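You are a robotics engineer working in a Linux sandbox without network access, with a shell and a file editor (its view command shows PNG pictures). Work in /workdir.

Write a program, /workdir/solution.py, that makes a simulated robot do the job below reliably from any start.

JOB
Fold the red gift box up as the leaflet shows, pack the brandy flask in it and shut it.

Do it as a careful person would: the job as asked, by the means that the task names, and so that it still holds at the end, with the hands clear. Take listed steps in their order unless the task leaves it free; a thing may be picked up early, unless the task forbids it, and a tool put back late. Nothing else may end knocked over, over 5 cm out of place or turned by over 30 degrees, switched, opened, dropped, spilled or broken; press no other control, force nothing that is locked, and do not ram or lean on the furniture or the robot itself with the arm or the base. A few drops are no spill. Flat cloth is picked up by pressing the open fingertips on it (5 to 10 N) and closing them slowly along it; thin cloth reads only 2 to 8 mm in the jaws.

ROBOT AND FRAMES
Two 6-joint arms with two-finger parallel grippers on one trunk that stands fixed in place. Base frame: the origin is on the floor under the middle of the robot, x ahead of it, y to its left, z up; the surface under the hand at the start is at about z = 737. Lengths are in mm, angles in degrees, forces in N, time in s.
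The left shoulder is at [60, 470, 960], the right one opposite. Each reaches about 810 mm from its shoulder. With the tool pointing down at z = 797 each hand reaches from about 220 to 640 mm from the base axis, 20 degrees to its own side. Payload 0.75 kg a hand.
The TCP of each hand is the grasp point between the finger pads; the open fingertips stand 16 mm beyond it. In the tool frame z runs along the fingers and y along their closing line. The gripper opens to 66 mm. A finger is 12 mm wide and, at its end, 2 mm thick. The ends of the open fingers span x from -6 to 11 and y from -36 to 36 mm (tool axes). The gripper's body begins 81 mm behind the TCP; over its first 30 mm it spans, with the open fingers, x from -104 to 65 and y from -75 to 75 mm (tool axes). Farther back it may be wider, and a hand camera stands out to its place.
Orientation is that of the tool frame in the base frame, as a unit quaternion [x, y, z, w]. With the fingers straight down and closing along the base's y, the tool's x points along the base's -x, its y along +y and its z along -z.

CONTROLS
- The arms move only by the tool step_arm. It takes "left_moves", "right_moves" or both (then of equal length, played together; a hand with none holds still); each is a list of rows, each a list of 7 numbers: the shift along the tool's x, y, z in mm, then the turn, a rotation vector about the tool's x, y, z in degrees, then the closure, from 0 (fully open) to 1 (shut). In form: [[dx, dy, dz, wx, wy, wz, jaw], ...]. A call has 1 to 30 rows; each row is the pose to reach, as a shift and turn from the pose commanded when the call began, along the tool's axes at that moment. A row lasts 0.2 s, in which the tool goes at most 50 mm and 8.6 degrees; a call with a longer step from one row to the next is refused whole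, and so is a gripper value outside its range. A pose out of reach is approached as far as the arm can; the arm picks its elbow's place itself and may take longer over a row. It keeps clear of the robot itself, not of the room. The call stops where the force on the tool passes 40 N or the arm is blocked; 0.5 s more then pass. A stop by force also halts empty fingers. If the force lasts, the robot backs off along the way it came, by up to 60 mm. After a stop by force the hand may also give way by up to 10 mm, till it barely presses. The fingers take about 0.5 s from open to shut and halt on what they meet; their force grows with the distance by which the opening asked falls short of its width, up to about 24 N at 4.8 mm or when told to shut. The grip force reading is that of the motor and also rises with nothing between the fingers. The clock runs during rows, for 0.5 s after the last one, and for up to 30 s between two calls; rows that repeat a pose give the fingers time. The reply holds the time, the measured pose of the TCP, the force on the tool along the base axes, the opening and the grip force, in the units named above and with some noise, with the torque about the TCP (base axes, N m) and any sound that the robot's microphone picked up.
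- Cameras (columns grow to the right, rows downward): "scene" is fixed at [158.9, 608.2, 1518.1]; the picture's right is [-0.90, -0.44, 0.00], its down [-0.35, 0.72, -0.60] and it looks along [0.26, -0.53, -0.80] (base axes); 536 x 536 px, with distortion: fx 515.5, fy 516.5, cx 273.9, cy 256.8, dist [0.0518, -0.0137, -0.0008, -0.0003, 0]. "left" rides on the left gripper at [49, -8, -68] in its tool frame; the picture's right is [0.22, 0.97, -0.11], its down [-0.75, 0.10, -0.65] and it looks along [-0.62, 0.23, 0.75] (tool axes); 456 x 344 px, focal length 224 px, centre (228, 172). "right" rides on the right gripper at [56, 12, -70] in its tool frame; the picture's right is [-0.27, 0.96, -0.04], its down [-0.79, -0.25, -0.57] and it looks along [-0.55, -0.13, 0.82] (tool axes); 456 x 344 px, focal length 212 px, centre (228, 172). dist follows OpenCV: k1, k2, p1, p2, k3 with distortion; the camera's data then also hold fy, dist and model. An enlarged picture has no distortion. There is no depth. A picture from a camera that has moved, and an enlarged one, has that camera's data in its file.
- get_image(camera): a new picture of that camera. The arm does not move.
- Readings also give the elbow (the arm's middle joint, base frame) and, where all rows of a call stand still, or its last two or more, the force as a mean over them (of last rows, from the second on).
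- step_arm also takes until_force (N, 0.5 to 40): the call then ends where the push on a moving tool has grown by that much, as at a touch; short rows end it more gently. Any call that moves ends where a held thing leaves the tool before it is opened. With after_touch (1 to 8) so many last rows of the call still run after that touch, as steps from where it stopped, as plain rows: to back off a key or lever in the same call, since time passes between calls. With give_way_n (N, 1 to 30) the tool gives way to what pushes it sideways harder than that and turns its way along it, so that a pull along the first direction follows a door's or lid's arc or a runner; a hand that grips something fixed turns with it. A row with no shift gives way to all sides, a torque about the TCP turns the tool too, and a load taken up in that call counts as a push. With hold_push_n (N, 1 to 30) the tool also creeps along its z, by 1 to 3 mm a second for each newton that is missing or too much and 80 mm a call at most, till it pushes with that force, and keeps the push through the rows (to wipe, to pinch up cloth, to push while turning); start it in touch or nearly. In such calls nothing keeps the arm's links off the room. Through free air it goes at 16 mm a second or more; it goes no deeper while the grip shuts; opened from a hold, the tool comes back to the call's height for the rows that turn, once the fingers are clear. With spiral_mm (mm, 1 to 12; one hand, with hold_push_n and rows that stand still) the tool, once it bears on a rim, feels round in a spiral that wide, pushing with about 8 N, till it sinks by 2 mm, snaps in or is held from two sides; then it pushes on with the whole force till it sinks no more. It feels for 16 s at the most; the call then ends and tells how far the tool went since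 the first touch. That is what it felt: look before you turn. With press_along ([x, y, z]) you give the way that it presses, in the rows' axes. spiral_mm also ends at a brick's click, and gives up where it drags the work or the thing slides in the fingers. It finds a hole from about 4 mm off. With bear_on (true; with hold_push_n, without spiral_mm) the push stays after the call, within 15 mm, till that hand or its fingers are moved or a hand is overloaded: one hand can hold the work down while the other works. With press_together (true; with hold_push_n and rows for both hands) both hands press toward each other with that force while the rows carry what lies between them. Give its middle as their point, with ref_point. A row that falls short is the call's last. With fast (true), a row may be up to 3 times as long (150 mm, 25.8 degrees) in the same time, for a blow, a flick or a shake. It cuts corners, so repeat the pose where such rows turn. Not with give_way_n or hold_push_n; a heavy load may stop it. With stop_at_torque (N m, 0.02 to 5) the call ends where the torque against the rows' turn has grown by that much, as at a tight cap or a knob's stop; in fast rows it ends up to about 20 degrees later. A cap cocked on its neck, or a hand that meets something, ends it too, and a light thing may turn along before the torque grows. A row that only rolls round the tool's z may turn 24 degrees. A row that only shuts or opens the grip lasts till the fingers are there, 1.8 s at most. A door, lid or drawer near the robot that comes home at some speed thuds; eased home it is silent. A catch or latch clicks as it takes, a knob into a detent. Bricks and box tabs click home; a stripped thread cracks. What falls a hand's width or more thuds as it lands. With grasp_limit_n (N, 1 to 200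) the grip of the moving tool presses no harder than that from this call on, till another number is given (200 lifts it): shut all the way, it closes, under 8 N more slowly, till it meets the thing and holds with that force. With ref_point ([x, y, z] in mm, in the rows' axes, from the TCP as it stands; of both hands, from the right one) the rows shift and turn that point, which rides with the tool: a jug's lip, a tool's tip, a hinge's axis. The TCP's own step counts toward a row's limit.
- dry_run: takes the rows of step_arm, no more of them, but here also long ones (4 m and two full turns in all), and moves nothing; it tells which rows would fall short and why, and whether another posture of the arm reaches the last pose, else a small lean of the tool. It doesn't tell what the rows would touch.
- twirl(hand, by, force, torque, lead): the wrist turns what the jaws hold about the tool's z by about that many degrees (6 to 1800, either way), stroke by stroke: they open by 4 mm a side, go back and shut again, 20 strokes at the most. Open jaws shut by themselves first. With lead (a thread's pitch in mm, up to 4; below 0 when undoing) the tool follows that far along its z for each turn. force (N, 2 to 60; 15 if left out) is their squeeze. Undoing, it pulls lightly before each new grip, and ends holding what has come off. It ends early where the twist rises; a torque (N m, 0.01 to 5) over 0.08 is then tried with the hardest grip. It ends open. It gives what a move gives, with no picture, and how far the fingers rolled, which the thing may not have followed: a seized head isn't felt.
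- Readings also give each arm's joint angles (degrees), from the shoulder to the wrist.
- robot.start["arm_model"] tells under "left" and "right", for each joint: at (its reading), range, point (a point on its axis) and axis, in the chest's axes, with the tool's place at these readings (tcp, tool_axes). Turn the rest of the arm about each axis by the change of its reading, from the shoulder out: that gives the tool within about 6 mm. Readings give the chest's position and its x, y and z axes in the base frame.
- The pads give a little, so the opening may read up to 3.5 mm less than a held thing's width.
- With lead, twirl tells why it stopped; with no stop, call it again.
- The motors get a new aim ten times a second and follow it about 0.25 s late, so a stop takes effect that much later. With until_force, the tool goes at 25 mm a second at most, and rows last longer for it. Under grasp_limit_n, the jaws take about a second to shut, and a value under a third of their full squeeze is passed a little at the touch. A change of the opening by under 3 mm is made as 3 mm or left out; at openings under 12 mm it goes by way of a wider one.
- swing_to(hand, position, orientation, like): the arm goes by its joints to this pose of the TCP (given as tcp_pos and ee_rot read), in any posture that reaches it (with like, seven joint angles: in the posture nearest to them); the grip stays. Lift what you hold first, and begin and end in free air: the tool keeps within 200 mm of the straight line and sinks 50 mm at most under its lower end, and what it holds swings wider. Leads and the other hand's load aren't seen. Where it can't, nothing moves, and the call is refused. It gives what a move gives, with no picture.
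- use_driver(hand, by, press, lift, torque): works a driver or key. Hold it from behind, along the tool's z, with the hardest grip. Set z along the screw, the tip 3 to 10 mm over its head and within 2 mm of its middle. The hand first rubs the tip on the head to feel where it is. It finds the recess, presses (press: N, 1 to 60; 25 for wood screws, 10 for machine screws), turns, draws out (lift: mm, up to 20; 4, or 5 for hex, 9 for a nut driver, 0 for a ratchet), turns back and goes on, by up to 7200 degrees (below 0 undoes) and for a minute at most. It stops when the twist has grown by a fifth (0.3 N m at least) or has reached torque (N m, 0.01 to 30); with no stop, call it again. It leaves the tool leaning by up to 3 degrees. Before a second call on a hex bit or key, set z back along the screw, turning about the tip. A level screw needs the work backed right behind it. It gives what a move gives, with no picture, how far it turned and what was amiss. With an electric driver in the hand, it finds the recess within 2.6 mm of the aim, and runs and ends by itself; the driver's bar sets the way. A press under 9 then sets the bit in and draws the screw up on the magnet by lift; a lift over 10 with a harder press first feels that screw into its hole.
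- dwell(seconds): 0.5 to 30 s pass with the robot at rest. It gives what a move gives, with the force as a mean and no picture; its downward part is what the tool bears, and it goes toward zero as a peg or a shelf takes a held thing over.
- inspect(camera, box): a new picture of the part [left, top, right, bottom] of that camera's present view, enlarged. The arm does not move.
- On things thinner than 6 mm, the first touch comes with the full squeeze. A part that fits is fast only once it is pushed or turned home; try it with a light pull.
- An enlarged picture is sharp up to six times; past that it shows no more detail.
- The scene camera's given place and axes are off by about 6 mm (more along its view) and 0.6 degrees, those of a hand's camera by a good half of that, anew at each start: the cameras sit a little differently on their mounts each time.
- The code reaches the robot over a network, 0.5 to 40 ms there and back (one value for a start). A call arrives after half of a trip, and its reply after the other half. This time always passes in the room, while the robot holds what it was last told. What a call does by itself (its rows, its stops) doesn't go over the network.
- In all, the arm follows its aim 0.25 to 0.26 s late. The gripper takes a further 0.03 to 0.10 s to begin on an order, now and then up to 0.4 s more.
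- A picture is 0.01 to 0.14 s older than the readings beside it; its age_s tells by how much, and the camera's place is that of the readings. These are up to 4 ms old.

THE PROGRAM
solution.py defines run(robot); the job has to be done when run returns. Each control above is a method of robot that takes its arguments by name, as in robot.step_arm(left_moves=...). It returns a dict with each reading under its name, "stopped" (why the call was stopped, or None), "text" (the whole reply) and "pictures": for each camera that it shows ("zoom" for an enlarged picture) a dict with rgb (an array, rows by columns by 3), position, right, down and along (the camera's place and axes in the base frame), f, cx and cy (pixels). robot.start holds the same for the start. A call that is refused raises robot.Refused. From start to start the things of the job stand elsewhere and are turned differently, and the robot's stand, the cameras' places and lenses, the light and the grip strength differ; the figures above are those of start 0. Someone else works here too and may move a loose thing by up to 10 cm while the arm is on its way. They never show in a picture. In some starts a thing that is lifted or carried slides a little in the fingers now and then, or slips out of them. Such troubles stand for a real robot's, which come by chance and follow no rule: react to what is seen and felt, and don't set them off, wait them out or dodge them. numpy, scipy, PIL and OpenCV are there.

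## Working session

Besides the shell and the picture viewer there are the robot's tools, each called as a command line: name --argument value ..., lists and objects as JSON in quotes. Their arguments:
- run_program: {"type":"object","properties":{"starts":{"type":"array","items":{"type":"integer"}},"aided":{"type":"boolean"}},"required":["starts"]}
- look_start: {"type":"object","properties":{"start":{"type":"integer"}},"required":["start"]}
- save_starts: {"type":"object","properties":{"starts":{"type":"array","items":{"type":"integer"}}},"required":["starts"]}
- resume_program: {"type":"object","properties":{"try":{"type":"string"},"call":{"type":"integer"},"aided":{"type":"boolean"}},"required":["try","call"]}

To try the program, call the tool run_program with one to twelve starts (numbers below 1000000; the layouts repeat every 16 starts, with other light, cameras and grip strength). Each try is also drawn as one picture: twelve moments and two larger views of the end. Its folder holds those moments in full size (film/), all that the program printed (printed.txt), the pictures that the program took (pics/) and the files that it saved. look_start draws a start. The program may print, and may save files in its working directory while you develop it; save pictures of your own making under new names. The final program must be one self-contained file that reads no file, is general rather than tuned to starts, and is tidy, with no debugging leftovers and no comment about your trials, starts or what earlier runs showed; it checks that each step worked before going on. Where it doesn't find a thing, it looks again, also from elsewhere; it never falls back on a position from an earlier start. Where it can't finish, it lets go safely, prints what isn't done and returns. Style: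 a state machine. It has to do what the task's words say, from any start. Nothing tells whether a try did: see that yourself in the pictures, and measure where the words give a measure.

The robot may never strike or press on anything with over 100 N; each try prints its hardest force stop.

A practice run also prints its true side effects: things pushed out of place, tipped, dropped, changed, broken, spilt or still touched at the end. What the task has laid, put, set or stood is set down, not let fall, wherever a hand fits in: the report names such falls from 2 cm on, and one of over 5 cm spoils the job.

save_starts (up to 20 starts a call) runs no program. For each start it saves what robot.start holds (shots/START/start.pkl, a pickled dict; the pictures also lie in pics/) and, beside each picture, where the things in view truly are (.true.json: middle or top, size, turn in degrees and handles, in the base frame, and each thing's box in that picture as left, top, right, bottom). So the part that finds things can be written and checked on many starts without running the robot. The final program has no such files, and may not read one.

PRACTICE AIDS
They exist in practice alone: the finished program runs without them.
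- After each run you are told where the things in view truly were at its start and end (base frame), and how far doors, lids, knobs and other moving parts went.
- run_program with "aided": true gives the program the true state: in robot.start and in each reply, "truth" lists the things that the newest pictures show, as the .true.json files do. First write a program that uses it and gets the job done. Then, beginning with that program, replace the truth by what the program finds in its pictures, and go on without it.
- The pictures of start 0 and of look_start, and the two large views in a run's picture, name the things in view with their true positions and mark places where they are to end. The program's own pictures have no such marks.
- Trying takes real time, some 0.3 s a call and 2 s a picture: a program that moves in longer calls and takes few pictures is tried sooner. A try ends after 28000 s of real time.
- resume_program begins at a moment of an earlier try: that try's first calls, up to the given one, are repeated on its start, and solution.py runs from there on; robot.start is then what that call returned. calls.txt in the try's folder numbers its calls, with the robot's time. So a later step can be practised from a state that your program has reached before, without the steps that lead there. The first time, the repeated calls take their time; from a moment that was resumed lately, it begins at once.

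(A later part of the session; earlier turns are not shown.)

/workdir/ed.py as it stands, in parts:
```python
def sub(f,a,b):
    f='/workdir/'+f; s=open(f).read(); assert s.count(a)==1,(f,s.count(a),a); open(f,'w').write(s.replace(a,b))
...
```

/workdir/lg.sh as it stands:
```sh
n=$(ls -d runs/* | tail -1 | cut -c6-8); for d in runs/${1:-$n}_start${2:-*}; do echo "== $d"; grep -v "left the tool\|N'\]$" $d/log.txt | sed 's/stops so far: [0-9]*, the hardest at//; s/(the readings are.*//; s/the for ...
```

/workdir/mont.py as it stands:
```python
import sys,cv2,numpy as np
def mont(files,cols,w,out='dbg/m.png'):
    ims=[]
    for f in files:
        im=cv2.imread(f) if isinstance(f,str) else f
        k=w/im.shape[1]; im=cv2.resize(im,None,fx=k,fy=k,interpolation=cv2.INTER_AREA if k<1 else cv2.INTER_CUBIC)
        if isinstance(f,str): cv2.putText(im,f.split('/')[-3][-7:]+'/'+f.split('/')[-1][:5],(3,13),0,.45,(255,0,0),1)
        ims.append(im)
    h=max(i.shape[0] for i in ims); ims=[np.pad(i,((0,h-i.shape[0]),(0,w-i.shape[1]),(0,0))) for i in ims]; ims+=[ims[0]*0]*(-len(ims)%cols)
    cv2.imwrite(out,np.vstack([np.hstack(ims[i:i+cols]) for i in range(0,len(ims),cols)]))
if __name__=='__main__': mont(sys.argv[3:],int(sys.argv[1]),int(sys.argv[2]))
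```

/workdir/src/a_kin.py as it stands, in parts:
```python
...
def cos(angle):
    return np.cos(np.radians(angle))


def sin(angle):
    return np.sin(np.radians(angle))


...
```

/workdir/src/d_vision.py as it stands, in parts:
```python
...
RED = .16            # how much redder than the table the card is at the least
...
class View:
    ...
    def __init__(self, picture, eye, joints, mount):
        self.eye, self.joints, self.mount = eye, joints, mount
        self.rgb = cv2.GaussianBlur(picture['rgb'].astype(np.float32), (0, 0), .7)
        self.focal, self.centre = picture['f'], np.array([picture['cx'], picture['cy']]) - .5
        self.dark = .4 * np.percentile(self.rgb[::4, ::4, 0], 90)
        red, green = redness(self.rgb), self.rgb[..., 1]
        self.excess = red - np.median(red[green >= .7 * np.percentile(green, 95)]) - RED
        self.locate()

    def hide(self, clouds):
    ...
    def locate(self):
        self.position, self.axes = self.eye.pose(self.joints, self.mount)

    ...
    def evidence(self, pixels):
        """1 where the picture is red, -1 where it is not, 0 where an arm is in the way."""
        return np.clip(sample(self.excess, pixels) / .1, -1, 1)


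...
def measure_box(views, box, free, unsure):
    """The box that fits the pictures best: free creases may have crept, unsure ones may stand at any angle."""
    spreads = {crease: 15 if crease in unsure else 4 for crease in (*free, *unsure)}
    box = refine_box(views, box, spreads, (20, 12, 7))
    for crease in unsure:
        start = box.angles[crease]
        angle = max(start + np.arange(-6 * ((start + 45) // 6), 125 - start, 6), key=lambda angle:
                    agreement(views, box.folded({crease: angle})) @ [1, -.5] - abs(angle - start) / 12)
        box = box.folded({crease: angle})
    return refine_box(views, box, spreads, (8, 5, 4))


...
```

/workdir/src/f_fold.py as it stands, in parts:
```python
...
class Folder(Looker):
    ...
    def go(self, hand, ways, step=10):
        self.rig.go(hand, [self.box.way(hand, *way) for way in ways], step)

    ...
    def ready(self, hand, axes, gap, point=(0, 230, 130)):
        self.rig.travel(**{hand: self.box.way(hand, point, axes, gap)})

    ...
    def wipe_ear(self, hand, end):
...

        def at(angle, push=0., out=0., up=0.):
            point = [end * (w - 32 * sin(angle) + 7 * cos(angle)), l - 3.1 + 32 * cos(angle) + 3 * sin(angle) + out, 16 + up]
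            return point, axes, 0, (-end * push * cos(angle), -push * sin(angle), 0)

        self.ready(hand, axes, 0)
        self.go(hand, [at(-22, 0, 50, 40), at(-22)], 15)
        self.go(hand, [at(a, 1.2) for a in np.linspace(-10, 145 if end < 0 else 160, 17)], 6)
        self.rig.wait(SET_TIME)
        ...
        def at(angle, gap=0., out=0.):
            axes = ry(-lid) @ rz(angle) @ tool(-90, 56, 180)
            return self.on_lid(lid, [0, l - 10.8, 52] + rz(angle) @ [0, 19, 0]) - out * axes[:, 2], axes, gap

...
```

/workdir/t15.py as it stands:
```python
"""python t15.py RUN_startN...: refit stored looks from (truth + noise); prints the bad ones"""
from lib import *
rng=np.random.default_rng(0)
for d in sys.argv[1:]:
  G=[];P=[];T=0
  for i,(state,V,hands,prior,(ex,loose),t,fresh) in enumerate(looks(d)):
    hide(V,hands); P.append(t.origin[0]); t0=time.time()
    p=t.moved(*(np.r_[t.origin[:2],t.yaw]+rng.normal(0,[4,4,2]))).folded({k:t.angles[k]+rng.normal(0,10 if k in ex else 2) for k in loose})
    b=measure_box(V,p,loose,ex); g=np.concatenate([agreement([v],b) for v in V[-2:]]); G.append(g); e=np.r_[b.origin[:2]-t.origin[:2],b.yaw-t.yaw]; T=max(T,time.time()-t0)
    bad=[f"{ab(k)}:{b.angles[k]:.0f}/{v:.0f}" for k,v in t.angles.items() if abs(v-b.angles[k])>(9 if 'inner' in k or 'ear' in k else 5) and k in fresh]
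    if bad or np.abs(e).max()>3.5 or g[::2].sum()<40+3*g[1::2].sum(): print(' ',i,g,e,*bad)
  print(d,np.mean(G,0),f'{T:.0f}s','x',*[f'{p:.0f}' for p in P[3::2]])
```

```bash
cd /workdir; ls runs | tail -12
```

```text
066_start6
066_start7
066_start9
067_start1
067_start2
068_start1
069_start1
070_start2
071_start1
071_start2
071_start4
071_start9
```

```bash
cd /workdir && bash lg.sh 071 | cut -c1-260; sed -n 1,60p runs/071_start9/full.txt | tail -5 | cut -c1-200
```

```text
== runs/071_start1
#0 things; box [382. -27. 740.] -14 [189.  98.  45.] flask (array([ 415., -240.]), -160) leaf [650. 125.] 5 edge 250
#79 table; #96 table; #97 blank; #124 walls; #160 ears; #193 ears;   TROUBLE 229 ['<lambda>', 'fold_ears', 'require'] the right back ear crease stands at -1 degrees
#241 ears;   TROUBLE 264 ['<lambda>', 'fold_ears', 'require'] the right back ear crease stands at -1 degrees
   look16 err [322  13] [-0.  1.  0.] lbe:64/77
#276 ears;    look17 err [351  21] [-1.  1.  0.] lbe:63/77
   look18 err [266   8] [ 1.  1. -0.] lbe:64/77
   look19 err [257   7] [ 1.  1. -0.] lbe:64/77
  TROUBLE 299 ['<lambda>', 'fold_ears', 'require'] the right back ear crease stands at -2 degrees
   look20 err [322  16] [-0.  1.  0.] lbe:65/77
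#311 ears; 
== runs/071_start2
#0 things; box [349. 243. 744.] 18 [178. 111.  55.] flask (array([ 525., -235.]), -20) leaf [670. 195.] -7 edge 215
#63 table; #80 table; #81 blank;    look0 NO FIT
#97 blank; #124 walls; #160 ears;    look7 err [206  34] [3. 0. 1.] front:100/87
   look8 err [185  22] [3. 0. 1.] front:99/87 lfe:96/91
   look9 NO FIT
   look10 NO FIT
   look11 NO FIT
  TROUBLE 206 ['<lambda>', 'fold_ears', 'look'] the box was not recognised
   look12 NO FIT
   look13 err [224   4] [2. 2. 0.] lfe:86/91
#224 ears;    look14 err [216   3] [2. 2. 0.] lfe:86/91
   look15 err [209  22] [ 2.  1. -0.] front:109/91 lfe:86/91
   look16 err [213  20] [3. 2. 0.] front:109/90 lfe:86/91
  TROUBLE 247 ['<lambda>', 'fold_ears', 'require'] the left back ear crease stands at -1 degrees
   look17 err [204   7] [ 2.  2. -0.] lfe:87/91
#259 ears;    look18 err [210   7] [2. 2. 0.] lfe:87/91
   look19 err [215  22] [2. 1. 1.] front:109/90 lfe:87/91
   look20 err [215  22] [3. 2. 0.] front:108/90
  TROUBLE 282 ['<lambda>', 'fold_ears', 'require'] the left back ear crease stands at -1 degrees
#294 ears; 
== runs/071_start4
#0 things; box [289.  98. 743.] -8 [195. 111.  48.] flask (array([ 390., -248.]), 100) leaf [600. 130.] -7 edge 180
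#83 table; #100 table; #101 blank; #128 walls; #164 ears;    look5 err [253  36] [-1. -1. -0.] front:101/88 lo:5/1
   look6 err [219  24] [-1. -1. -0.] front:101/88 lfe:83/92
   look7 err [226  24] [-1. -1. -0.] front:101/88 lfe:83/92
#197 ears;    look8 err [306  17] [-1. -2. -0.] lfe:83/92
   look9 err [275  42] [-2. -1. -0.] lfe:83/91 front:108/89
   look10 err [274  38] [-2. -1. -0.] lfe:83/91 front:108/89
   look11 err [291  31] [-1. -0. -0.] lfe:83/91 front:108/90
#237 side;   TEXT 255 ['heard: click']
   look12 err [212  32] [-1.  0. -0.] lfe:83/91 front:108/90
#270 side;    look13 err [289  71] [-2.  0. -1.] front:106/89 lfe:83/91
   look14 err [204  25] [-3. -0. -1.] front:108/90 lfe:84/91
  TEXT 303 ["left hand out of reach, approached as far as the arm can: row 1 (row 1: the arm can't take that pose from this posture; short by 0.0 mm and 6.0 degrees)"]
  TROUBLE 303 ['<lambda>', 'fold_side', 'latch_side', 'grip'] a move ended early: out of reach
   look15 err [296  70] [-2.  1. -1.] ro:81/89 front:107/90 li:23/49
#320 side;    look16 err [300  67] [-2.  1. -1.] ro:82/89 front:108/90 li:24/49
   look17 err [188  30] [-2.  2. -0.] front:108/90 li:24/49 lo:54/50
  TEXT 350 ["left hand out of reach, approached as far as the arm can: row 1 (row 1: the arm can't take that pose from this posture; short by 0.0 mm and 4.0 degrees)"]
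  TROUBLE 350 ['<lambda>', 'fold_side', 'latch_side', 'grip'] a move ended early: out of reach
   look18 err [311  81] [-1.  1. -0.] ro:81/89 front:112/91
#367 side;    look19 err [315  79] [-1.  1. -0.] ro:82/89 front:111/91
   look20 err [193  42] [-1. -2. -0.] front:122/91 ro:85/89 lfe:96/90 li:102/92
  TEXT 384 [' 40 N', 'stopped in row 9 (left hand):  at 40 N 
  TROUBLE 384 ['<lambda>', 'fold_side', 'straddle_side', 'go'] a move ended early: stopped in row 9 (left hand):  at 40 N (the readings
   look21 err [325  74] [-2.  0. -1.] front:110/91
#400 side; 
== runs/071_start9
#0 things; box [355. 177. 737.] -44 [178. 110.  51.] flask (array([ 285., -142.]), -30) leaf [595. 155.] -7 edge 175
#74 table; #90 table; #91 blank;    look0 NO FIT
   look1 err [255  92] [-0.  1. -0.] rfe:-6/0
#108 blank;    look2 NO FIT
   look3 NO FIT
   look4 err [221  78] [ 1.  1. -0.] rfe:-9/0
   look5 err [322  69] [-0.  1. -0.] rfe:-8/1
#147 walls;    look6 err [254  64] [-1.  1. -0.] rfe:-8/1
   look7 err [293  39] [ 0.  1. -0.] rfe:-6/1
#183 ears;    look8 err [307  35] [-0.  1. -0.] rfe:-3/1
   look9 err [294  52] [-0.  2. -0.] front:120/88
   look10 err [301  55] [0. 1. 0.] front:120/88 rfe:-4/1 lfe:-5/91
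  TROUBLE 206 ['<lambda>', 'fold_ears', 'require'] the left front ear crease stands at -5 degrees
   look11 err [253  29] [-0.  1. -0.] lfe:40/91
#218 ears;    look12 err [263  26] [-0.  1. -0.] lfe:40/91
   look13 err [295  24] [0. 1. 0.] lfe:40/91
#251 ears;    look17 err [281  52] [ 1.  2. -0.] front:118/90
   look18 err [283  59] [1. 1. 0.] front:118/90 rfe:-6/93
  TROUBLE 278 ['<lambda>', 'fold_ears', 'require'] the right front ear crease stands at -6 degrees
#290 ears; #314 side;   TEXT 336 ['heard: click']
#351 side;   TEXT 386 ['heard: click']
#402 tuck; #421 wing; #435 wing;    look31 err [274  28] [1. 2. 0.] front:118/91
   look32 err [273  35] [1. 3. 0.] front:118/91
#466 flask;    look33 err [355  68] [ 0.  2. -1.] front:117/91
#497 flask; #498 in;    look34 err [348  44] [ 1.  3. -1.] front:117/90
  TROUBLE 503 ['tuck_wings', 'guide_wings', 'travel', 'solve'] the left hand cannot reach [515. 169. 864.]
   look35 err [410  61] [ 1.  2. -1.] tuck:91/72
#512 in; 
159 pinch_flap+10 ri=14 rt=12 [-0 -2 0] t0 l 23,1,6 g60 F16 r 24,152,23 g2 F7
160 pinch+1 [-0 -2 0] t0 l 23,1,6 g60 F15 r 24,152,23 g2 F7
161 withdraw+4 [-0 -3 0] t0 l 22,0,6 g60 F6 r 24,154,22 g2 F5
162 take_flap+8 [-0 -3 0] t0 l 23,51,104 g60 F10 r 24,154,22 g2 F5
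163 ready+1 [-0 -3 0] t0 l 24,185,128 g66 F8 r 24,154,22 g2 F4
```

```bash
cd /workdir && awk '/^#183/,/^#351/' runs/071_start9/full.txt | grep -v TEXT | cut -c1-150 | head -70; cat lib.py | head -60
```

```text
#183 fold the left ears
   look8 err [307  35] [-0.  1. -0.] rfe:-3/1
188 ready+1 front=43 [ 0 -1 0] t0 r -69,185,166 g66 F7
189 ready+1 [ 0 -1 0] t0 r -74,165,153 g66 F7
190 take_front_wall+5 [ 0 -1 0] t0 r -74,35,23 g66 F8
191 pinch+1 front=66 [11 -1 -2] t0 r -61,30,32 g7 F9
192 take_front_wall+7 front=81 [ 9 -1 -2] t0 r -53,30,34 g2 F15
193 hold+13 front=88 [ 9 -1 -2] t0 r -49,30,35 g2 F19
   look9 err [294  52] [-0.  2. -0.] front:120/88
198 ready+1 [ 0 -1 0] t0 l 0,229,129 g0 F8 r -56,32,35 g2 F19
199 wipe_ear+10 [ 0 -1 0] t0 l -74,115,16 g0 F8 r -56,32,35 g2 F20
200 wipe_ear+11 lfe=154 [ 0 -1 0] t0 l -35,59,16 g0 F4 r -56,32,35 g2 F20
201 wipe_ear+12 [ 0 -1 0] t0 l -35,58,16 g0 F4 r -56,32,35 g2 F19
202 wipe_ear+13 lfe=91 [ 0 -1 0] t0 l -31,174,86 g0 F9 r -56,32,35 g2 F19
   look10 err [301  55] [0. 1. 0.] front:120/88 rfe:-4/1 lfe:-5/91
  TROUBLE 206 ['<lambda>', 'fold_ears', 'require'] the left front ear crease stands at -5 degrees
209 withdraw+4 [-1 0 2] t1 r -56,33,37 g2 F5
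210 let_go+11 front=52 [20 2 5] t0 r -57,32,38 g18 F3
211 let_go+13 [20 2 5] t0 r -54,78,182 g18 F6
   look11 err [253  29] [-0.  1. -0.] lfe:40/91
#218 fold the left ears
   look12 err [263  26] [-0.  1. -0.] lfe:40/91
223 ready+1 [ 0 -1 0] t0 r -71,182,171 g66 F6
224 ready+1 [ 0 -1 0] t0 r -72,164,153 g66 F7
225 take_front_wall+5 [ 0 -1 0] t0 r -71,35,24 g66 F9
226 pinch+1 front=68 [ 5 -1 -1] t0 r -63,32,29 g7 F6
227 take_front_wall+7 front=84 [2 0 0] t0 r -56,31,28 g2 F8
228 hold+13 front=90 [2 0 0] t0 r -53,32,28 g2 F14
   look13 err [295  24] [0. 1. 0.] lfe:40/91
233 ready+1 [-0 -1 -0] t0 l 0,229,129 g0 F8 r -55,33,28 g2 F12
234 wipe_ear+10 [-0 -1 -0] t0 l -74,115,16 g0 F8 r -55,33,28 g2 F12
235 wipe_ear+11 lfe=153 [-0 -1 -0] t0 l -35,60,17 g0 F5 r -55,33,28 g2 F12
236 wipe_ear+12 [-0 -1 -0] t0 l -35,59,17 g0 F6 r -55,33,28 g2 F12
237 wipe_ear+13 lfe=91 [-0 -1 -0] t0 l -31,174,86 g0 F9 r -55,33,28 g2 F13
   look14 err [301  17] [1. 1. 0.]
242 ready+1 [-1 -1 -0] t0 l 1,231,129 g0 F4 r -56,32,28 g2 F13
243 wipe_ear+10 back=52 [ 0 -3 -1] t0 l 90,129,20 g0 F12 r -56,34,28 g2 F14
244 wipe_ear+11 back=73 lbe=143 [ 0 -3 -1] t0 l 39,60,17 g0 F11 r -56,34,28 g2 F14
245 wipe_ear+12 [ 0 -3 -1] t0 l 40,60,17 g0 F10 r -56,34,28 g2 F14
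246 wipe_ear+13 lbe=84 [ 0 -3 -1] t0 l 30,174,85 g0 F9 r -56,34,28 g2 F15
   look15 err [297  25] [0. 1. 0.]
#251 fold the right ears
252 withdraw+4 [-1 -1 1] t0 r -56,32,29 g2 F6
253 leave_front_wall+2 front=52 [17 1 2] t0 r -56,33,29 g40 F5
254 withdraw+4 [17 1 2] t0 r -80,152,149 g40 F9
   look16 err [309  28] [0. 1. 0.]
260 ready+1 [-0 -1 -0] t0 l -67,183,162 g66 F7
261 ready+1 [-0 -1 -0] t0 l -71,165,151 g66 F7
262 take_front_wall+5 [-0 -1 -0] t0 l -70,36,23 g66 F9
263 pinch+1 front=72 [ 5 -2 1] t0 l -61,33,27 g6 F4
264 take_front_wall+7 front=84 [ 3 -2 -0] t0 l -56,33,25 g2 F8
265 hold+13 front=90 [ 3 -2 -0] t0 l -53,33,25 g2 F13
   look17 err [281  52] [ 1.  2. -0.] front:118/90
270 ready+1 [-1 -2 0] t0 l -57,34,25 g2 F12 r -0,231,131 g0 F9
271 wipe_ear+10 [-1 -2 0] t0 l -57,34,25 g2 F12 r -74,114,17 g0 F8
272 wipe_ear+11 rfe=158 [-1 -1 0] t0 l -57,34,25 g2 F12 r -36,58,17 g0 F3
273 wipe_ear+12 [-1 -1 0] t0 l -57,34,25 g2 F12 r -37,59,16 g0 F1
274 wipe_ear+13 rfe=93 [-1 -1 0] t0 l -57,34,25 g2 F12 r -30,174,87 g0 F10
   look18 err [283  59] [1. 1. 0.] front:118/90 rfe:-6/93
  TROUBLE 278 ['<lambda>', 'fold_ears', 'require'] the right front ear crease stands at -6 degrees
281 withdraw+4 [-0 -1 -0] t0 l -57,34,26 g2 F5
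282 let_go+11 front=55 [19 -1 -2] t0 l -57,33,26 g18 F4
283 let_go+13 [19 -1 -3] t0 l -57,78,172 g18 F5
   look19 err [280  39] [-0.  1.  0.]
#290 fold the right ears
   look20 err [311  45] [-0.  1.  0.]
295 ready+1 [ 0 -1 -0] t0 l -68,182,167 g66 F7
296 ready+1 [ 0 -1 -0] t0 l -70,165,152 g66 F8
297 take_front_wall+5 [ 0 -1 -0] t0 l -70,36,23 g66 F9
298 pinch+1 front=73 [ 2 -1 1] t0 l -63,34,27 g6 F4
import json,pickle,glob,time,sys
for f in sorted(glob.glob('/workdir/src/*.py')): exec(open(f).read())
from mont import mont
np.set_printoptions(precision=1,suppress=True,linewidth=200)
def truth(s):
    D={}
    for c in ('scene','left','right'):
        T=json.load(open(f'shots/{s}/pics/000_{c}.true.json')); T=T if isinstance(T,list) else T['things']
        for t in T: D[t['name']]=t
    return D
def load(d):
    start,rec,T=pickle.load(open(d+'/rec.pkl','rb')); eyes={c:Eye(c,start,Arm(c) if c in HANDS else None) for c in (*HANDS,'scene')}
    V=[eyes[c].view(p,q) for c,p,q,*_ in rec]
    for v in V: hide([v],{h:(eyes[h].arm,v.joints if v.eye is eyes[h] else np.array([-15.*SIDE[h],-15,105,0,90,0]),66) for h in HANDS})
    return eyes,V,T
LAY=[(340,188,739,-1,191,107,52,429,-128,159),(386,-28,744,-14,188,98,45,417,-240,-163),(344,239,746,19,177,111,54,519,-239,-21),(276,203,743,15,176,107,53,449,6,12),(289,98,745,-9,194,111,48,391,-246,98),(345,131,749,36,179,101,46,611,-40,-65),(430,172,734,22,188,100,46,504,-69,79),(256,6,746,-39,185,95,48,244,-251,-52),(257,127,740,9,187,106,52,360,-132,-105),(356,178,739,-44,178,111,52,286,-142,-27),(320,106,735,42,178,106,47,334,-264,29),(348,141,746,-4,193,93,48,360,-122,92),(405,159,737,25,179,105,53,466,-223,-19),(325,136,743,-16,183,101,52,273,-199,48),(366,102,748,1,188,106,54,475,-140,167),(325,116,741,4,190,98,45,440,-109,-63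)]
class FakeRobot: start=pickle.load(open('/workdir/shots/1/start.pkl','rb'))
def looks(d):
    import os; cw=os.getcwd(); os.chdir('/tmp'); exec(open('/workdir/dev.py').read(),globals()); os.chdir(cw)
    eyes,L=loads(open(f'runs/{d}/looks.pkl','rb').read()); F=sorted((f for f in glob.glob(f'runs/{d}/pics/*.png') if '/000_' not in f),key=lambda f:int(f.split('/')[-1].split('_')[0]))
    for state,n,cams,hands,prior,a,t,fresh in L:
        V=[]
        for (c,q),f in zip(cams,F[n-len(cams):n]):
            p=json.load(open(f[:-3]+'json')); p['rgb']=cv2.imread(f)[...,::-1]; V.append(eyes[c].view(p,q))
        yield state,V,{h:(eyes[h].arm,*hands[h]) for h in HANDS},prior,a,t,fresh
def draw(v,b=None,col=(0,255,0)):
    o=v.rgb[...,::-1].astype('uint8').copy()
    if b:
        r=b.rim(); k=b.hits(v.position,r.points,r.panels)>norm(r.points-v.position)-2
        for u in v.project(r.points[k]):
            if np.abs(u).max()<2000: cv2.circle(o,tuple(int(x) for x in u.round()),1,col,-1)
    return o
def hide(V,hands):
    class R(Rig):
        def __init__(s): s.arms={h:hands[h][0] for h in HANDS}
        def joints(s,h): return hands[h][1]
        def gap(s,h): return hands[h][2]
    for v in V:
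        for h in HANDS: v.hide(R().bulk(h)[-10 if v.eye.arm is hands[h][0] else 0:])
ab=lambda n:''.join(w[0] for w in n.split()) if ' ' in n else n
```

```bash
cd /workdir && cat ed.py t14.py && python t15.py 071_start9 2>&1 | cut -c1-160 && python t14.py 071_start9:2:0 071_start9:2:1 071_start9:6:0 071_start9:6:1
```

```text
def sub(f,a,b):
    f='/workdir/'+f; s=open(f).read(); assert s.count(a)==1,(f,s.count(a),a); open(f,'w').write(s.replace(a,b))
def swap(f,start,end,b):
    f='/workdir/'+f; s=open(f).read(); assert s.count(start)==1,(f,s.count(start),start); i=s.index(start); j=s.index(end,i+1) if end else len(s); open(f,'w').write(s[:i]+b+s[j:])
from lib import *
ims=[]
for a in sys.argv[1:]:
    d,i,c=a.split(':'); state,V,hands,prior,(ex,loose),t,fresh=list(looks(d))[int(i)]; hide(V,hands); v=V[int(c)]
    o=np.uint8(np.dstack([np.clip(v.excess/.3,-1,1)*120+125]*3)); m=match_box(v,t,4); r=t.rim(); n,l,*_=visible_rim(v,t,r)
    for k,u in zip(n,v.project(r.points[n]+l)): cv2.circle(o,tuple(int(x) for x in u.round()),1,(0,200,0) if k in m.numbers else (0,0,255),-1)
    ims+=[draw(v)[:440],o[:440]]
mont(ims,4,440)
  1 [136  30 127  53] [-0.  1. -0.] rfe:-10/0
  2 [123  30  79  53] [ 0.  1. -0.]
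  3 [114  30  79  53] [ 0.  1. -0.] rw:-14/0 ri:9/0
  4 [143  15  80  51] [ 1.  1. -0.]
071_start9 [136.  10. 170.  13.] 3s x 290 285 354 363 383 385 386 406 426 428 430 432 430 428 429 430 429
```

View /workdir/dbg/m.png

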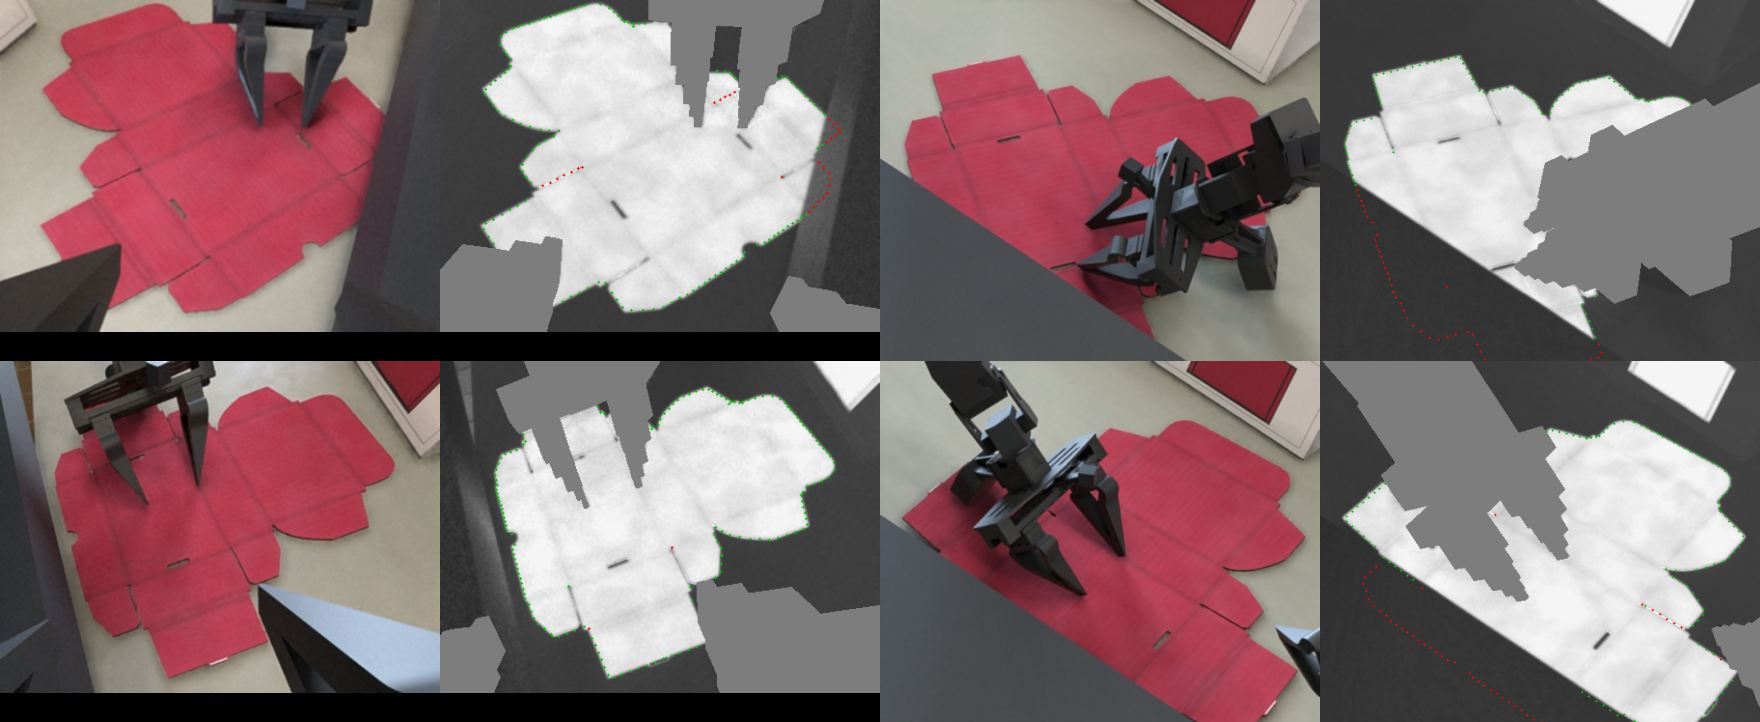

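```bash
cd /workdir && cp -r src old/src_ctx10 && cat > /tmp/e.py <<'E'
from ed import *
sub('src/d_vision.py',"""        self.excess = red - np.median(red[green >= .7 * np.percentile(green, 95)]) - RED
        self.locate()
""","""        pale = green >= .7 * np.percentile(green, 95)
        self.excess = red - np.median(red[pale]) - RED
        frame = np.uint8((green < .6 * np.median(green[pale])) & (self.excess < -RED / 2))
        self.excess[cv2.dilate(cv2.erode(frame, np.ones((15, 15))), np.ones((21, 21))) > 0] = 0
        self.locate()
""")
sub('src/d_vision.py',"0 where an arm is in the way","0 where the robot is in the way")
sub('src/d_vision.py',"@ [1, -.5] - abs","@ [.6, -1] - abs")
sub('src/d_vision.py',"15 if crease in unsure else 4 for","15 if crease in unsure else 6 for")
sub('src/f_fold.py',"""        def at(angle, push=0., out=0., up=0.):
            point = [end * (w - 32 * sin(angle) + 7 * cos(angle)), l - 3.1 + 32 * cos(angle) + 3 * sin(angle) + out, 16 + up]
            return point, axes, 0, (-end * push * cos(angle), -push * sin(angle), 0)

        self.ready(hand, axes, 0)
        self.go(hand, [at(-22, 0, 50, 40), at(-22)], 15)
""","""        def at(angle, push=0., away=(0, 0, 0)):
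            point = np.add([w - 32 * sin(angle) + 7 * cos(angle), l - 3.1 + 32 * cos(angle) + 3 * sin(angle), 16], away)
            return point * [end, 1, 1], axes, 0, (-end * push * cos(angle), -push * sin(angle), 0)

        overhang = 6 + 36 * cos(self.box.angles['front' if end < 0 else 'back'])
        self.ready(hand, axes, 0)
        self.go(hand, [at(-22, 0, (overhang, 50, 40)), at(-22, 0, (overhang, 0, 0))], 15)
""")
E
python /tmp/e.py 2>&1 || PYTHONPATH=. python /tmp/e.py; head -3 t1[0-3].py t9.py t8.py | cut -c1-220
```

```text
==> t10.py <==
exec(open('lib.py').read())
for d in sorted(glob.glob('runs/066*')):
    eyes,V,T=load(d); b=T['red gift box']; t=time.time()

==> t11.py <==
exec(open('lib.py').read())
import warnings; warnings.simplefilter('ignore')
ms=[]

==> t12.py <==
exec(open('lib.py').read())
j=Job(FakeRobot)
for i,L in enumerate(LAY):

==> t13.py <==
exec(open('lib.py').read())
L=list(looks('067_start1')); print(len(L),[(i,l[0][-9:],*l[4][0]) for i,l in enumerate(L) if l[4][0]])
ims=[]

==> t9.py <==
exec(open('design.py').read())
def A(a): return {**side('left'),**side('right'),'front':90,'back':90,'lid':a,'tuck':85,'left wing':92,'right wing':92}
def mk(hl,t,r,X,top):head: cannot open 't8.py' for reading: No such file or directory
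```

```bash
cd /workdir && export PYTHONPATH=. && grep -n "overhang" src/f_fold.py | head -3; cat t10.py t11.py | cut -c1-260
```

```text
178:        overhang = 6 + 36 * cos(self.box.angles['front' if end < 0 else 'back'])
180:        self.go(hand, [at(-22, 0, (overhang, 50, 40)), at(-22, 0, (overhang, 0, 0))], 15)
exec(open('lib.py').read())
for d in sorted(glob.glob('runs/066*')):
    eyes,V,T=load(d); b=T['red gift box']; t=time.time()
    B,sh=find_blank([e.first for e in eyes.values()]); B,M=calibrate(V[:-2],eyes,B)
    print(d[9:],B.origin-b['centre']+[0,0,1.5],round(B.yaw-b['yaw']-90,1),B.size,b['size'][:2],round(time.time()-t,1),'s')
    print('  ',' '.join(f'{len(m)}:{np.median(np.abs(m)):.1f}' for m in M.values() if len(m)))
    for h in HANDS: print('  ',eyes[h].arm.offsets,eyes[h].arm.shift,eyes[h].error)
    for v in V: v.locate()
    pickle.dump((eyes,V,T,B),open(f'dbg/cal_{d[14:]}.pkl','wb'))
exec(open('lib.py').read())
import warnings; warnings.simplefilter('ignore')
ms=[]
for s in (1,2,6,7,9,12):
    eyes,V,T,B=pickle.load(open(f'dbg/cal_{s}.pkl','rb')); f=T['brandy flask']; z=B.origin[2]; t=time.time()
    F=find_flask(V[:-2],z); F1=find_flask(V[-2:-1],z); F1=find_flask(V[-2:-1],z,F1); F2=find_flask(V[-1:],z,F)
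    print(s,*[(g.origin[:2]-f['centre'][:2],int(wrap(g.yaw-f['yaw']))) for g in (F,F1,F2)],round(time.time()-t),end=' ')
    Lf=find_leaflet(V[:-2],z); M=find_table(V[:-2],B)
    C=np.array([v.colours(v.project(table_points(z))) for v in V[1:-2]]); C[np.array([c[...,0]<v.dark for c,v in zip(C,V[1:])])]=np.nan
    o=np.nan_to_num(np.nanmedian(C,0)).astype('uint8'); o[np.abs(M-4)<3]=(0,255,0); o[(Lf[:,0]/5).round().astype(int),np.clip((Lf[:,1]/5+130).round().astype(int),0,259)]=(0,0,255); ms.append(o[::-1,::-1,::-1])
mont(ms,3,400)
```

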